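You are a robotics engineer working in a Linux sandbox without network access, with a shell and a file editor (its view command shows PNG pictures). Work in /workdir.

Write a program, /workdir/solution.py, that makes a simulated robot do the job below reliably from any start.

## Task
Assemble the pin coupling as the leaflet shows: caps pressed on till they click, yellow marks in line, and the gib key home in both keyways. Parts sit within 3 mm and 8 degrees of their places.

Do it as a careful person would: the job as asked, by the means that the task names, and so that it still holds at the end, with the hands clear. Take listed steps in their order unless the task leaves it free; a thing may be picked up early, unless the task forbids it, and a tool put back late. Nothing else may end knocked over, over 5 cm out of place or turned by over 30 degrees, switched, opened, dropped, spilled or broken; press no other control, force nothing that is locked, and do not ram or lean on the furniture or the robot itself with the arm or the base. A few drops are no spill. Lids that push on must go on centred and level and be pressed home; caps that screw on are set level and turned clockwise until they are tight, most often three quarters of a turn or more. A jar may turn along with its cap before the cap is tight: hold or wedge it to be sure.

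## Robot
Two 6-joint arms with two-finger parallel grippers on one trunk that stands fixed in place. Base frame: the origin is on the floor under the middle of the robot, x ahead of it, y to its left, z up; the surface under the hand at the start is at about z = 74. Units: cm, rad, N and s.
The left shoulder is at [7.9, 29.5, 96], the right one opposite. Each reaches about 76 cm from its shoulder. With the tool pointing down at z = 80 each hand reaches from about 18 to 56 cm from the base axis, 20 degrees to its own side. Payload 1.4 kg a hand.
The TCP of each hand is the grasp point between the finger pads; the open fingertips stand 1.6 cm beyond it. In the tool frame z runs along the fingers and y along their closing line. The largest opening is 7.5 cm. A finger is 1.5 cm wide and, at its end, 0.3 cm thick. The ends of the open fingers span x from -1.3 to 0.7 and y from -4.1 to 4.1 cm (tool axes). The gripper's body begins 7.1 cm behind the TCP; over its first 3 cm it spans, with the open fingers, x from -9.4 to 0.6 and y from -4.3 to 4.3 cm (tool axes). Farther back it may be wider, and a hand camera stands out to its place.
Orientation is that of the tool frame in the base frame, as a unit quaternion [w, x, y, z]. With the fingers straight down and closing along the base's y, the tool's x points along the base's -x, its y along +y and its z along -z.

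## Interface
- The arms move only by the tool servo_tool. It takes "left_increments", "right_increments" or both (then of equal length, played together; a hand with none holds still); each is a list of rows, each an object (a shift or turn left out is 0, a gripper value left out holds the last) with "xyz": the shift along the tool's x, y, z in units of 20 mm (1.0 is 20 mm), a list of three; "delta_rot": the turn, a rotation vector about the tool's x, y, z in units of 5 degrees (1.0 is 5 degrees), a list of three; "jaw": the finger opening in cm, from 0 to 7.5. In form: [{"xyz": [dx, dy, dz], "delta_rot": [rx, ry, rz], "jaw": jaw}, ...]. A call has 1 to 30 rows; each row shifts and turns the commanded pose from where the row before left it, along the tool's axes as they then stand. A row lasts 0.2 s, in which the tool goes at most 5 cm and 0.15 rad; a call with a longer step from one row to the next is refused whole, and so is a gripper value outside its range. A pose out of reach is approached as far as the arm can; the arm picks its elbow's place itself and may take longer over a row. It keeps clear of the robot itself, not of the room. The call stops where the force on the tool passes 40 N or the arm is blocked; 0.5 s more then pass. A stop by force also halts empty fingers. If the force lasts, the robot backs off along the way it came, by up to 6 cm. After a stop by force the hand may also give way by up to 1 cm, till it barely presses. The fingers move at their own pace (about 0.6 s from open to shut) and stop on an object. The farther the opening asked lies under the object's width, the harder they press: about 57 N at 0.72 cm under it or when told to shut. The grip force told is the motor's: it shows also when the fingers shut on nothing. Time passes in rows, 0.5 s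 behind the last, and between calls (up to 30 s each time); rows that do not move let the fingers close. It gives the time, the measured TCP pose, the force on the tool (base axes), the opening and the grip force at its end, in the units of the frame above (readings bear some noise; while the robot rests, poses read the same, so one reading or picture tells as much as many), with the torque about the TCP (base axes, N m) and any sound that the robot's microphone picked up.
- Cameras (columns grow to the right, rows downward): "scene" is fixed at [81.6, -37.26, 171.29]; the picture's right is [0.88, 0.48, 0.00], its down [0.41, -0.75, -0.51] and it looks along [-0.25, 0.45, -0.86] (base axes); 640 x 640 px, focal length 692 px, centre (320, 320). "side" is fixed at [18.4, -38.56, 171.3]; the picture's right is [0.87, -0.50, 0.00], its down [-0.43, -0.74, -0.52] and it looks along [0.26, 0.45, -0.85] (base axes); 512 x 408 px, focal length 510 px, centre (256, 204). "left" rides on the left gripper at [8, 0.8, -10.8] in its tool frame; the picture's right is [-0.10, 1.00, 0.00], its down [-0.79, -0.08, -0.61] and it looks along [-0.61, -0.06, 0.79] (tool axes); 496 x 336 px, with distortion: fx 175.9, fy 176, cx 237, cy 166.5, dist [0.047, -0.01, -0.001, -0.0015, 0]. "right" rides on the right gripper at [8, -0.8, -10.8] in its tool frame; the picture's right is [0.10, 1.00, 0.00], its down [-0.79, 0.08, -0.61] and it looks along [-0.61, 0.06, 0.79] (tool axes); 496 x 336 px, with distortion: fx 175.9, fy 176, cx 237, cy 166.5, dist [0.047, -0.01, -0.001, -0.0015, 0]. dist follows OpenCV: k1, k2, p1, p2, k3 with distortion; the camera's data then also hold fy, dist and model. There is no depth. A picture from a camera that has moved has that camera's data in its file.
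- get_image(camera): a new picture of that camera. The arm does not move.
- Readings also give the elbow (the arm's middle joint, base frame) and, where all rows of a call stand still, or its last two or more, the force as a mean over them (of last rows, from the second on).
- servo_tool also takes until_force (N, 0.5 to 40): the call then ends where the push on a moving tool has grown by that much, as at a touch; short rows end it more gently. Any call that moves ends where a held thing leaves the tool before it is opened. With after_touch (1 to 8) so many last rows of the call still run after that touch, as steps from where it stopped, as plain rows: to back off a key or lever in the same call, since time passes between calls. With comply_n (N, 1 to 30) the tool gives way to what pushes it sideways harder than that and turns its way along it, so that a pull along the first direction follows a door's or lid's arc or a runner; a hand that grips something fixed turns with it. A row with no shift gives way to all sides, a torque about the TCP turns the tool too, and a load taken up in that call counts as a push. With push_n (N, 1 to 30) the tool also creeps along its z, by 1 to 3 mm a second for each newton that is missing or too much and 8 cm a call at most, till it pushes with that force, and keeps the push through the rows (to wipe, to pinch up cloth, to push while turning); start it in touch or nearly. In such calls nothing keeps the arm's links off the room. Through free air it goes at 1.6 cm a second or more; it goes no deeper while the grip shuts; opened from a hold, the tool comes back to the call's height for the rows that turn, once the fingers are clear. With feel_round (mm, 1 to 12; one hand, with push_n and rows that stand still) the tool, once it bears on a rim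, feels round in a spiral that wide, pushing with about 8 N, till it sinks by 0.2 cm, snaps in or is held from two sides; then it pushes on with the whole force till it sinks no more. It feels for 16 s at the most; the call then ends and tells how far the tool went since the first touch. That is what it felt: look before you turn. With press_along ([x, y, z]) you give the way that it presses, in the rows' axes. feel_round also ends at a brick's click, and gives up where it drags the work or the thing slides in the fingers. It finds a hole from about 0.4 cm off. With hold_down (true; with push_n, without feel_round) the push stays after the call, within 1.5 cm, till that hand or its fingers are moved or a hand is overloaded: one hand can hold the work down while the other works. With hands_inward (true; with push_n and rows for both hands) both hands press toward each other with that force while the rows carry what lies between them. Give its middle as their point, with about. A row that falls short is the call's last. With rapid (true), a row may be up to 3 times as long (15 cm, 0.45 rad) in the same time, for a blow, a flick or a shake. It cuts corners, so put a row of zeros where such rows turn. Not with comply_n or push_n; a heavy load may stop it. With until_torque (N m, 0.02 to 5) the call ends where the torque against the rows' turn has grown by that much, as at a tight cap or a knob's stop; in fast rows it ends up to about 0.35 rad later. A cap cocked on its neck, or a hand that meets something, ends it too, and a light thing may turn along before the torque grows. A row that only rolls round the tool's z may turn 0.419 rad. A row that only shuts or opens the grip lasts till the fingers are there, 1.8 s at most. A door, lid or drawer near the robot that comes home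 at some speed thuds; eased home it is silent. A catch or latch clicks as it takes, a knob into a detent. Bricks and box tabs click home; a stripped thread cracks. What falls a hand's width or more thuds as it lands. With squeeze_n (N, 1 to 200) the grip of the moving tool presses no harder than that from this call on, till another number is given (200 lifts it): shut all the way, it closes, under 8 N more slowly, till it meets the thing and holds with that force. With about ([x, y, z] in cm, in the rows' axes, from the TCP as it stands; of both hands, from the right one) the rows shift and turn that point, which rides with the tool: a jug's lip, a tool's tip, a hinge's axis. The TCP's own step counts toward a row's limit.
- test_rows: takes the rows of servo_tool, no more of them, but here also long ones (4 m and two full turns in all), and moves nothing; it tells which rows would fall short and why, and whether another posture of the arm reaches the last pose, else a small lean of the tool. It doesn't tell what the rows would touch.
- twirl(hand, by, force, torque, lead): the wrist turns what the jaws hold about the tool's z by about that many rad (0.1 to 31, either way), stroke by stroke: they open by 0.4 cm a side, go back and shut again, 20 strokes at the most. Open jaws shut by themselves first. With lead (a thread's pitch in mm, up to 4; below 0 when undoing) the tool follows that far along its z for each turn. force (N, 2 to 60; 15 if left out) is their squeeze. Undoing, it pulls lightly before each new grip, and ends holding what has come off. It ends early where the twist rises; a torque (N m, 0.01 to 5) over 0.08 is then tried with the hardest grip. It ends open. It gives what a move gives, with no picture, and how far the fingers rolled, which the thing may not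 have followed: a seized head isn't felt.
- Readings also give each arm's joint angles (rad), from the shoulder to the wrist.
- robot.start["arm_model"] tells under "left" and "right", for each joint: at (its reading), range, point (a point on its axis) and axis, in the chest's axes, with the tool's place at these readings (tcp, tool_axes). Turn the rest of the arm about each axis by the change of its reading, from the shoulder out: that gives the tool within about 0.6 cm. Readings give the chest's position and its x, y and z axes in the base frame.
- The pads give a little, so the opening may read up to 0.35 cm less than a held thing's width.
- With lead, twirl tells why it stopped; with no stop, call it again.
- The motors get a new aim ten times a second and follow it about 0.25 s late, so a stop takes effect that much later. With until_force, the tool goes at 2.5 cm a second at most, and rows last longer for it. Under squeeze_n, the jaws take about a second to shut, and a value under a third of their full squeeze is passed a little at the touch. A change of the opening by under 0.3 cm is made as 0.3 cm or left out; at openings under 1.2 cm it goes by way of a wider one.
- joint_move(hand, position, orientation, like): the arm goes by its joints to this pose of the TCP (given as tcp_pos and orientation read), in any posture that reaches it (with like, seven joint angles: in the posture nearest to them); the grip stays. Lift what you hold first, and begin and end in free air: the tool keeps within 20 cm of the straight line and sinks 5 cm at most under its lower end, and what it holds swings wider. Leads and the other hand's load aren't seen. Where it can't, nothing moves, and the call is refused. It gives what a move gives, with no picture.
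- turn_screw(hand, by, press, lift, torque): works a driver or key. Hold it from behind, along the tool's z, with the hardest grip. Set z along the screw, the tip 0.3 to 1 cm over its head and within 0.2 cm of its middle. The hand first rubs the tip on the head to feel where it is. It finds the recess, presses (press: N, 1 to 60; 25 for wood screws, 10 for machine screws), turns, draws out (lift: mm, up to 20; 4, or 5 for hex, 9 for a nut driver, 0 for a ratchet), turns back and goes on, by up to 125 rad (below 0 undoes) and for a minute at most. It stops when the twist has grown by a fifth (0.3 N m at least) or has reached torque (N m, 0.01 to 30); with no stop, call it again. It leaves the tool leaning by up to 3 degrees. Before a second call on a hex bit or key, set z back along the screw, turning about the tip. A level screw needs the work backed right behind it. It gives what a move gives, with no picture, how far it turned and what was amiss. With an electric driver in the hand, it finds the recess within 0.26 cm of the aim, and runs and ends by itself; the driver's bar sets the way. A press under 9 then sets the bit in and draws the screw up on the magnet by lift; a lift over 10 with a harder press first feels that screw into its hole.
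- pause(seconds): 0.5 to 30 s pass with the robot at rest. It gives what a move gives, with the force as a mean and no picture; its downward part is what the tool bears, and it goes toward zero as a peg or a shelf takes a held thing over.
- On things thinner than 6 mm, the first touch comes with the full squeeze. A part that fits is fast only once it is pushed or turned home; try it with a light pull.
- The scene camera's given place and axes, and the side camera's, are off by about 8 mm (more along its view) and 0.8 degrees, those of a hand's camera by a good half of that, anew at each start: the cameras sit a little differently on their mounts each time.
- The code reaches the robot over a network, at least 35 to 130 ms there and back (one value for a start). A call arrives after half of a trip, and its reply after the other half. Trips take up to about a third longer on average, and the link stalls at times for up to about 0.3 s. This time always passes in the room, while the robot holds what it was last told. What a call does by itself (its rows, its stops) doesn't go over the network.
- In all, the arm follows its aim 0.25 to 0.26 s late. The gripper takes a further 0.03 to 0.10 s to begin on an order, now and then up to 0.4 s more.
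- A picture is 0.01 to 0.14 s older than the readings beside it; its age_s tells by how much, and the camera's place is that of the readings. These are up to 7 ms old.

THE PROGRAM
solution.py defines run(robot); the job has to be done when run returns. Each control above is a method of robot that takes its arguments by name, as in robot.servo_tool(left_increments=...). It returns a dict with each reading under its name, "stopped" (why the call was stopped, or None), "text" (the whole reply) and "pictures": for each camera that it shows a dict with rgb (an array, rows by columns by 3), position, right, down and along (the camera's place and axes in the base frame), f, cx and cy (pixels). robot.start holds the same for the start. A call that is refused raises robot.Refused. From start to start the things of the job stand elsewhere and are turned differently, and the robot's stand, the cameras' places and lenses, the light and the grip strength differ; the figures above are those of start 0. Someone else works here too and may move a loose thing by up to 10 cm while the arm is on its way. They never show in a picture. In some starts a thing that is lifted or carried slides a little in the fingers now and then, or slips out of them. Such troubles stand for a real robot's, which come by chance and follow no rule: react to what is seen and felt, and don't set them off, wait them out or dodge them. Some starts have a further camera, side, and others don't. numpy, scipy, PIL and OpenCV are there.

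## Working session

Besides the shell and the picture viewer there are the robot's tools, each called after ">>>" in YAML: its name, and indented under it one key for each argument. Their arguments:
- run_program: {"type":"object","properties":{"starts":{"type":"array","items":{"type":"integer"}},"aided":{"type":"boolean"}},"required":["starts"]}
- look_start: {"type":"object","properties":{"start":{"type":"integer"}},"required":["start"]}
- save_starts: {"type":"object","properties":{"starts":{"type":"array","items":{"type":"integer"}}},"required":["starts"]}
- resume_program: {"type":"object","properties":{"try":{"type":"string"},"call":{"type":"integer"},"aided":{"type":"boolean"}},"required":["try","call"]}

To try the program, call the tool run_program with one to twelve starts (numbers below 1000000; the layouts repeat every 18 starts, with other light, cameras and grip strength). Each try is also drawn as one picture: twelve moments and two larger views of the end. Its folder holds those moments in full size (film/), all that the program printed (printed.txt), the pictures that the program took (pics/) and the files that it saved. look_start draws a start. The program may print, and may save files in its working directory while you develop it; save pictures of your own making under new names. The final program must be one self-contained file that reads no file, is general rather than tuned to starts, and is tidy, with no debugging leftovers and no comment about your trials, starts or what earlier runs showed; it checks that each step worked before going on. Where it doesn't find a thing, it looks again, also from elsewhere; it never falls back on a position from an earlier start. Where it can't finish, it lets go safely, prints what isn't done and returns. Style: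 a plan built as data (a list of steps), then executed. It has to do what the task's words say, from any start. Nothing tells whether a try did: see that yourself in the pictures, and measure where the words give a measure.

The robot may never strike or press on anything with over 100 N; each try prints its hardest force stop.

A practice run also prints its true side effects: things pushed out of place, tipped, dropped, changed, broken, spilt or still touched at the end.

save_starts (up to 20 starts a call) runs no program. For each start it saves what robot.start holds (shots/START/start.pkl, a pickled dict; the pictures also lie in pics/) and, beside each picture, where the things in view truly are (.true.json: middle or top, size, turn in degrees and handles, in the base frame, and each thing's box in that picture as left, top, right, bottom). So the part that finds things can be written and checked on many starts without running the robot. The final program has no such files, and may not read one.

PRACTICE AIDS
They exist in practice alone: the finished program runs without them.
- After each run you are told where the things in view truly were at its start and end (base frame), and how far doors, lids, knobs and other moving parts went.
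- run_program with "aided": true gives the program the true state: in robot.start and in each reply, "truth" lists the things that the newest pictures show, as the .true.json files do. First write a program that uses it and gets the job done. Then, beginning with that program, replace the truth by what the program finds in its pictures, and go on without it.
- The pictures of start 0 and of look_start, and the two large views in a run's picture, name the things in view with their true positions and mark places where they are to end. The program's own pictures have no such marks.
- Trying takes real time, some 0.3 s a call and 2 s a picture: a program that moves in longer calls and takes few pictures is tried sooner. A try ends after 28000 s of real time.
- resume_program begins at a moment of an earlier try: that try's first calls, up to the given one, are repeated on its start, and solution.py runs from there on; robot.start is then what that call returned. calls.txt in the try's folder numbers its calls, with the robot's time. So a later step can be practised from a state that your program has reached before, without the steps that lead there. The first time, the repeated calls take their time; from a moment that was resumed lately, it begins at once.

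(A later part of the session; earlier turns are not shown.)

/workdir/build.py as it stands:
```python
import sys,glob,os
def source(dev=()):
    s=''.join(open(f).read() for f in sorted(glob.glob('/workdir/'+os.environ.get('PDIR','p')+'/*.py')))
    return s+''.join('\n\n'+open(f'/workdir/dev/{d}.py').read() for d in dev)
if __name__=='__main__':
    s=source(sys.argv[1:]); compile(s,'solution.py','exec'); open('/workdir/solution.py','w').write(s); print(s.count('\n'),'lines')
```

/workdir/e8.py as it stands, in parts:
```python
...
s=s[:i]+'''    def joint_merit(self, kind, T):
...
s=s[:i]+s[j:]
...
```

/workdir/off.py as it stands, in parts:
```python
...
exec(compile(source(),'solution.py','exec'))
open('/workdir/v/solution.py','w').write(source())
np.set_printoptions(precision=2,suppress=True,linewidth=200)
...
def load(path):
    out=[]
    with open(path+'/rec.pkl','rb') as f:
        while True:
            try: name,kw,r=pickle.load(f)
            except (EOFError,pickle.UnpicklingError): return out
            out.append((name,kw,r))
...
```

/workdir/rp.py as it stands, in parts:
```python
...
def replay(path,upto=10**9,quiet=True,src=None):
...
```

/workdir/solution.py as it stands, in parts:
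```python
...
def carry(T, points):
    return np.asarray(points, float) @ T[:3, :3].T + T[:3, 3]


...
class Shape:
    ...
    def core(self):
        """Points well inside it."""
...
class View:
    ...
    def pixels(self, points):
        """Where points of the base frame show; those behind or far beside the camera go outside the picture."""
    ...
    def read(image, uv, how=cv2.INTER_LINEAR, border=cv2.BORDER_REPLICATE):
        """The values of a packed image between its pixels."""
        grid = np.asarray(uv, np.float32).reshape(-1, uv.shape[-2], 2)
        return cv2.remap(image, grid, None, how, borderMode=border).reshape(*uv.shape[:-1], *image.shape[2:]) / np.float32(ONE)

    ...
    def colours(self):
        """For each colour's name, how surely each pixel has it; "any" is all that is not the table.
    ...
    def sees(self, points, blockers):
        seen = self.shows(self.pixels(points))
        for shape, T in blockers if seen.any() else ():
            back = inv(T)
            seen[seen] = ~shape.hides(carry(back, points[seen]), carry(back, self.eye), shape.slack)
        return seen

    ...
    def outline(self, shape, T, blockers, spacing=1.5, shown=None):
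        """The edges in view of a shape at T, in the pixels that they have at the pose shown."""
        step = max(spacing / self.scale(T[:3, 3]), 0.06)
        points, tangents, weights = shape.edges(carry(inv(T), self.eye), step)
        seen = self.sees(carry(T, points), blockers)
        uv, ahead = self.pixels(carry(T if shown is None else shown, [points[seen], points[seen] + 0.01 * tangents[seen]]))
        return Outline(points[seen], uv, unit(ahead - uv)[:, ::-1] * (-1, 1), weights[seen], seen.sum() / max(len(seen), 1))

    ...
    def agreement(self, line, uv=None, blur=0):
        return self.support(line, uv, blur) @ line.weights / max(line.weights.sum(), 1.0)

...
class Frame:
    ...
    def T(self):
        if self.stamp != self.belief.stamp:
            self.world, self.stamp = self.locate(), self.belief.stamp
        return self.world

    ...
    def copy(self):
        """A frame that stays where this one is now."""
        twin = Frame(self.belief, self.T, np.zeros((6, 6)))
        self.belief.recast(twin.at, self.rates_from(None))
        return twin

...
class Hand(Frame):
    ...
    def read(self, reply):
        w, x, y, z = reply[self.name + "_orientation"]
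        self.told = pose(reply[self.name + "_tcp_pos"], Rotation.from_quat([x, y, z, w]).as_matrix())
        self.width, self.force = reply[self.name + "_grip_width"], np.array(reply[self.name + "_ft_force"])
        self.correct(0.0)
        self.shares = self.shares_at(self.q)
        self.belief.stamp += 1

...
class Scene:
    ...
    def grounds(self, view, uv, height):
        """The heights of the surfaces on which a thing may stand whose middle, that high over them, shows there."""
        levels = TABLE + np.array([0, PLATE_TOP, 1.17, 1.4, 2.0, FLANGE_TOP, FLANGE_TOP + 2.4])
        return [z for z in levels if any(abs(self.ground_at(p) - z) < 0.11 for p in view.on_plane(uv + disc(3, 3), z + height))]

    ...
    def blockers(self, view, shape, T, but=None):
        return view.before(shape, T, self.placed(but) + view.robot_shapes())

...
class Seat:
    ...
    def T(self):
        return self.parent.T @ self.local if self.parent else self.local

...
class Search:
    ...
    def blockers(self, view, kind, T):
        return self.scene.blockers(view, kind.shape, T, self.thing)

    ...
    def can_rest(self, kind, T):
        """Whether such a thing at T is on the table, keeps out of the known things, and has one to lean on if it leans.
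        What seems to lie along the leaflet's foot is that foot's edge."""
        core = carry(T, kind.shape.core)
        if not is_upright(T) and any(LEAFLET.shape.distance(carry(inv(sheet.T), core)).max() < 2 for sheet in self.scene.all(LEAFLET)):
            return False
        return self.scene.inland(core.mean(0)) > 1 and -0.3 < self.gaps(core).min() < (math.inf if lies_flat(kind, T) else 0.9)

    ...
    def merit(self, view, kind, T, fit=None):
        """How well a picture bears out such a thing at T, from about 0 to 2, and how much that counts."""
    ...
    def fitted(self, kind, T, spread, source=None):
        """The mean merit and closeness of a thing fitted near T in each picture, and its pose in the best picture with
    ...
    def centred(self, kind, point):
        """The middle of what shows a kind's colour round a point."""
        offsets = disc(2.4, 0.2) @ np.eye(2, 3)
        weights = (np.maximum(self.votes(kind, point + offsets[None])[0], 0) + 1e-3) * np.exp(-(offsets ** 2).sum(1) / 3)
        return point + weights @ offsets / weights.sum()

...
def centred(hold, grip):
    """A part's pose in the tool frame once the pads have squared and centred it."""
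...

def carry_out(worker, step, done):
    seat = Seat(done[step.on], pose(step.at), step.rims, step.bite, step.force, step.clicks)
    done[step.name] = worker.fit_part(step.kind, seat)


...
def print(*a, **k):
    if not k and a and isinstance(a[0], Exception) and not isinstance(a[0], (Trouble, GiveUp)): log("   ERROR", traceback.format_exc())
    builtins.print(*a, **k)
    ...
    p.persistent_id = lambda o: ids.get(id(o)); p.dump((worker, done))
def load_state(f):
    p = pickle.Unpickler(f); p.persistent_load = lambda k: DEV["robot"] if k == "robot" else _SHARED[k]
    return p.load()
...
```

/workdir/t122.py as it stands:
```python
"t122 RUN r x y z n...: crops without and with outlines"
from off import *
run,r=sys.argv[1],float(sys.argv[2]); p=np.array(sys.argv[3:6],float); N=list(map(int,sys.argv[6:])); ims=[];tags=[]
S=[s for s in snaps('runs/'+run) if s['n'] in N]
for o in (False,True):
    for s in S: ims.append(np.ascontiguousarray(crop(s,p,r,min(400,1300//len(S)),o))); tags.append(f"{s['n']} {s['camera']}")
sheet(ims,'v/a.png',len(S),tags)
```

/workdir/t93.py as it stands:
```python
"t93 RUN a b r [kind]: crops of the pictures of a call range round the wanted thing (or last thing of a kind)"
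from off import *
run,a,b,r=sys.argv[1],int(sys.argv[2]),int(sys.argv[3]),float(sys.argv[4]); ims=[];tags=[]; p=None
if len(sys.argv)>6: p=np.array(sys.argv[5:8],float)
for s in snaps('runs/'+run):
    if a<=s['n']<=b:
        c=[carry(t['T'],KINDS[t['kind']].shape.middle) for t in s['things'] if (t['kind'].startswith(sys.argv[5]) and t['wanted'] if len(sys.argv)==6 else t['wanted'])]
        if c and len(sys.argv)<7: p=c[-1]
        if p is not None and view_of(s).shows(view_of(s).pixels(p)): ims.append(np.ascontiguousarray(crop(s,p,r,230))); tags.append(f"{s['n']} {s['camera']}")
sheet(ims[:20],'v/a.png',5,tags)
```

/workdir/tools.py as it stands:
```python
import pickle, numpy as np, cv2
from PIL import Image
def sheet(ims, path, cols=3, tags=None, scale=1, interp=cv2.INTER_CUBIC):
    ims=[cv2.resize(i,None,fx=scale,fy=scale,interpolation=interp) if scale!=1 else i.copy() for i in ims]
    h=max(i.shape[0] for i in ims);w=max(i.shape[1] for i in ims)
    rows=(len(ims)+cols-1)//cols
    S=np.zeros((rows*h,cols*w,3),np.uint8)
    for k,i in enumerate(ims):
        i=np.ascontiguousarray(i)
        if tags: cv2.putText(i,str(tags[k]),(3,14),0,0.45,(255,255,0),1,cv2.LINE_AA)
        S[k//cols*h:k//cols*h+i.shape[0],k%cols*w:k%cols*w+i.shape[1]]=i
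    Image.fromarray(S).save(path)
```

```bash
cd /workdir && python3 -W ignore t93.py 020_start158 0 29 7 28.8 -13.1 74.5; cp v/a.png v/b.png; python3 -W ignore t93.py 020_start158 542 600 7 28.8 -13.1 74.5
```

```text
(no output)
```

View /workdir/v/b.png

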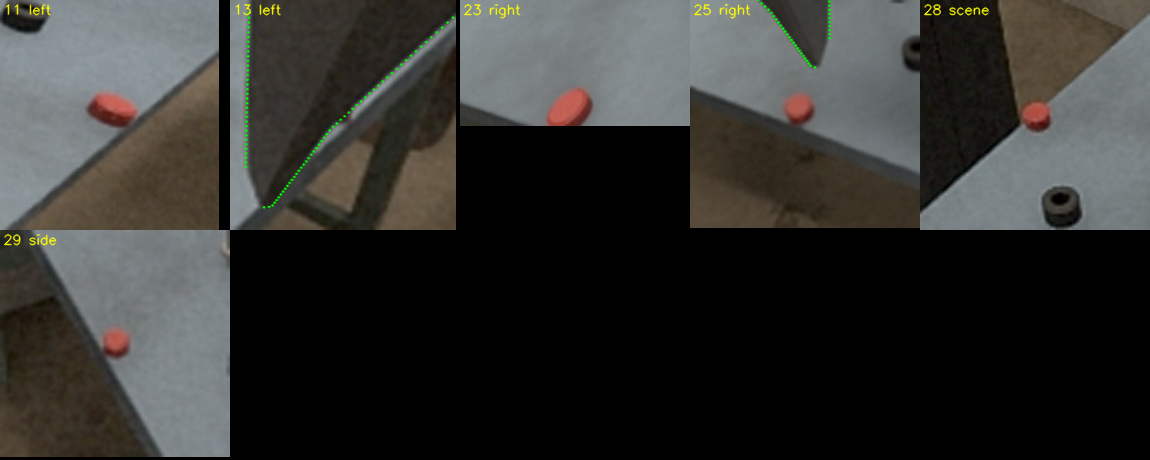

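View /workdir/v/a.png

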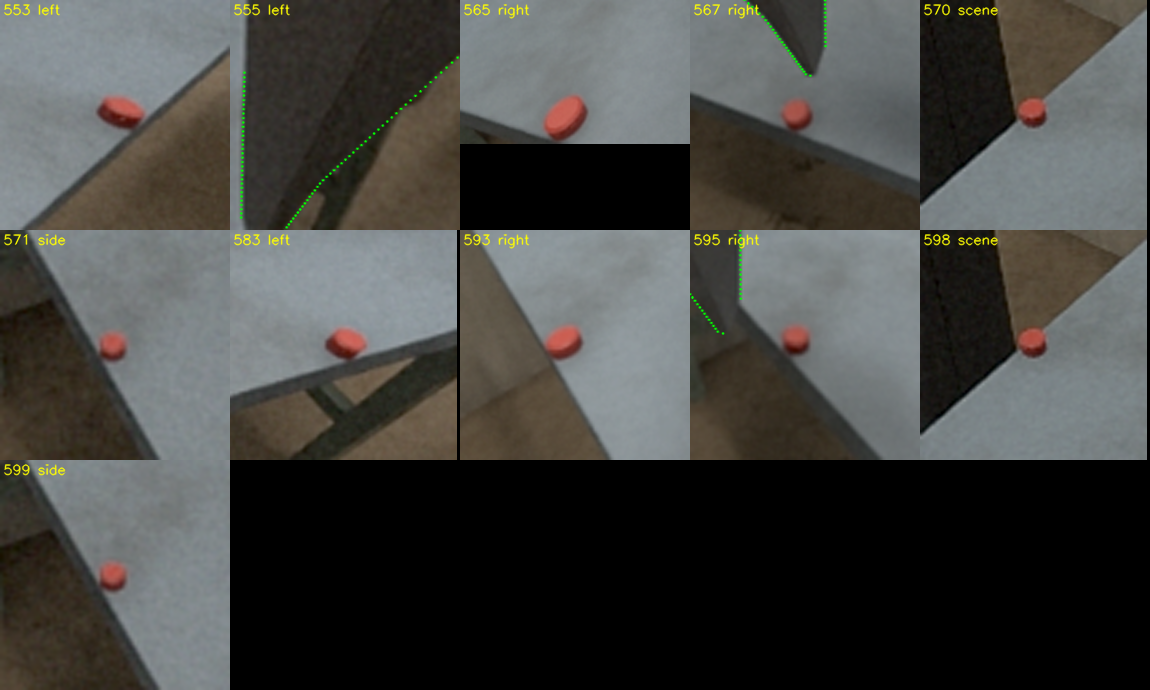

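```bash
cd /workdir && python3 -W ignore t93.py 020_start148 0 29 4.5 45.3 -12.85 77; cp v/a.png v/b.png; python3 -W ignore t122.py 020_start148 4 45.3 -12.85 77 317 318 320 322 324
```

```text
(no output)
```

View /workdir/v/b.png

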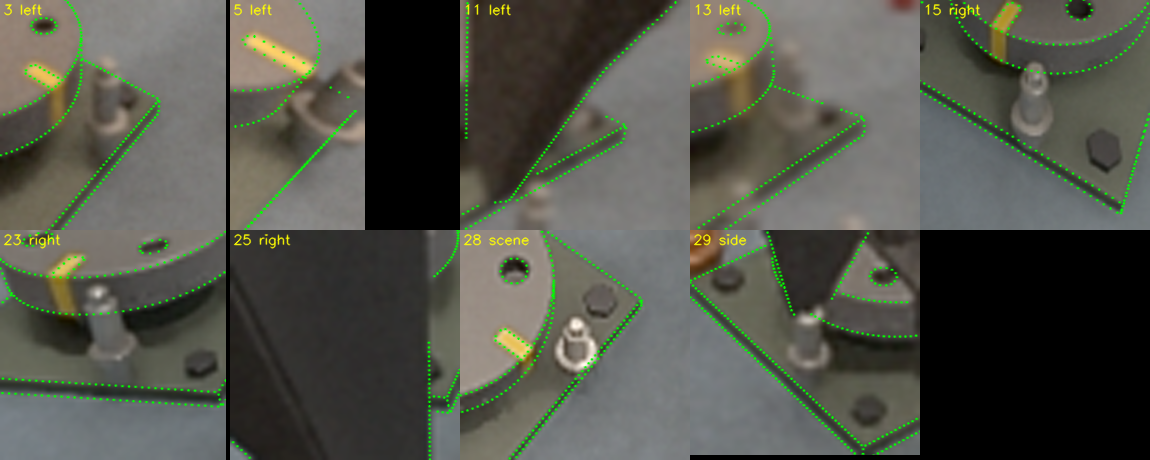

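View /workdir/v/a.png

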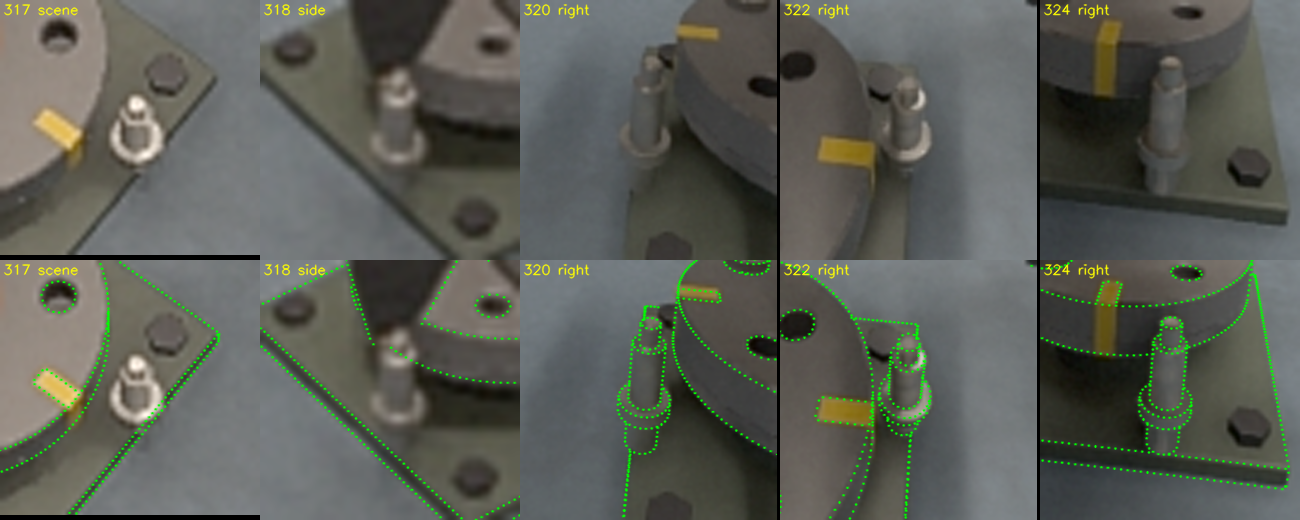

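```bash
cd /workdir && cat > t127.py <<'EOF'
"t127 RUN STATE a b: go on from a state; report explanations from call a on, stop at b"
import sys,rp,io,pickle,traceback,time
from off import np,source
run,state,a,upto=sys.argv[1],sys.argv[2],int(sys.argv[3]),int(sys.argv[4]); n0=int(state.split('_')[1])
ns=rp.replay('runs/'+run,upto,quiet=False,src=source(['rec','log']) if len(sys.argv)<6 else open('runs/'+run+'/solution.py').read())
rob=ns['ROBOT']; ns['DEV']['robot']=rob
while rob.n<n0: pickle.load(rob.f); rob.n+=1
worker,done=ns['load_state'](open('runs/'+run+'/'+state,'rb'))
S=ns['Search']; carry=ns['carry']; ah=S.anyhow; st=S.standing
def parts(s,view,kind,T):
    fit=view.fit(kind.shape,T,ns['SNUG'],s.blockers(view,kind,T))
    if not fit: return None
    shape,shown=kind.shape,view.shown(fit); bl=s.blockers(view,kind,fit.T)
    line=view.outline(shape,fit.T,bl,2.0,shown); core=view.pixels(carry(shown,shape.core[view.sees(carry(fit.T,shape.core),bl)]))
    if len(core)<15: return None
    sh={n:round(float(view.read(c,core).mean()),2) for n,c in view.colours.items() if n in('any','grey','warmth')}
    m,w=s.merit(view,kind,fit.T,fit)
    return round(float(m),2),round(float(w),2),'edges',round(float(view.agreement(line,blur=.6)/shape.contrast),2),sh
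def anyhow(s,view,kind,uv,rivals):
    r=ah(s,view,kind,uv,rivals)
    if rob.n>=a and len(s.views)<5:
        print('anyhow',kind.name,len(r),[(round(float(e[0]),2),carry(e[2],kind.shape.middle).round(2),e[2][:3,2].round(2)) for e in sorted(r,key=lambda e:-e[0])[:3]])
    return r
def standing(s,view,kind,uv):
    r=st(s,view,kind,uv)
    if rob.n>=a and len(s.views)<5: print('standing',kind.name,round(float(r[0]),2),r[2] is not None and r[2][:3,3].round(2),'grounds',s.scene.grounds(view,uv,2.25))
    return r
S.anyhow,S.standing=anyhow,standing
L=ns['Lookout']; ins=L.inspect; ex=S.explain
def inspect(s,thing):
    T0=thing.T.copy(); k=thing.kind
    def explain(se,view,uv,kinds,*x):
        print(rob.n,'inspect',k.name,carry(T0,k.shape.middle).round(2),'centred',se.centred(k,carry(T0,k.shape.middle)).round(2),'kinds',[x.name for x in kinds])
        print('   prior', np.round(se.fitted(k,T0,ns['SNUG'])[:2],2),[parts(se,v,k,T0) for v in se.views], se.can_rest(k,T0))
        return ex(se,view,uv,kinds,*x)
    S.explain=explain; ins(s,thing); S.explain=ex
L.inspect=inspect
class Stop(BaseException): pass
nx=rob.next
def next_(w,k):
    try: return nx(w,k)
    except rp.End: raise Stop()
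rob.next=next_
try:
    for step in ns['PLAN']: ns['carry_out'](worker,step,done)
except Stop: print('ended',rob.n)
except ns['GiveUp'] as e: print('gave up',e)
EOF
time python3 -W ignore t127.py 020_start148 state_233_pin4.pkl 319 330 2>&1 | cut -c1-400 | grep -v SEARCHED | tail -22
```

```text
[233 0s] STEP pin 4
[318 505s]  FOUND ('pin', array([ 45.3 , -12.85,  77.06]), 'axis', array([-0.,  0.,  1.]), 1.4, [0.88, 0.46, 0.33])
[324 527s]    forget pin [ 45.3  -12.86  74.81]
324 inspect pin [ 45.3  -12.85  77.06] centred [ 44.74 -13.27  77.06] kinds ['pin']
   prior [1.59 0.63] [(1.55, 2.72, 'edges', 0.55, {'warmth': 0.27, 'any': 0.99, 'grey': 0.99}), (1.53, 2.8, 'edges', 0.53, {'warmth': 0.39, 'any': 1.0, 'grey': 1.0}), (1.71, 2.71, 'edges', 0.71, {'warmth': 0.18, 'any': 0.77, 'grey': 0.77})] True
standing pin 0.0 False grounds [np.float64(74.0)]
anyhow pin 0 []
[324 527s]  INSPECTED None
gave up no pin can be found or reached
real	0m30.380s
user	0m35.133s
sys	0m0.352s
```

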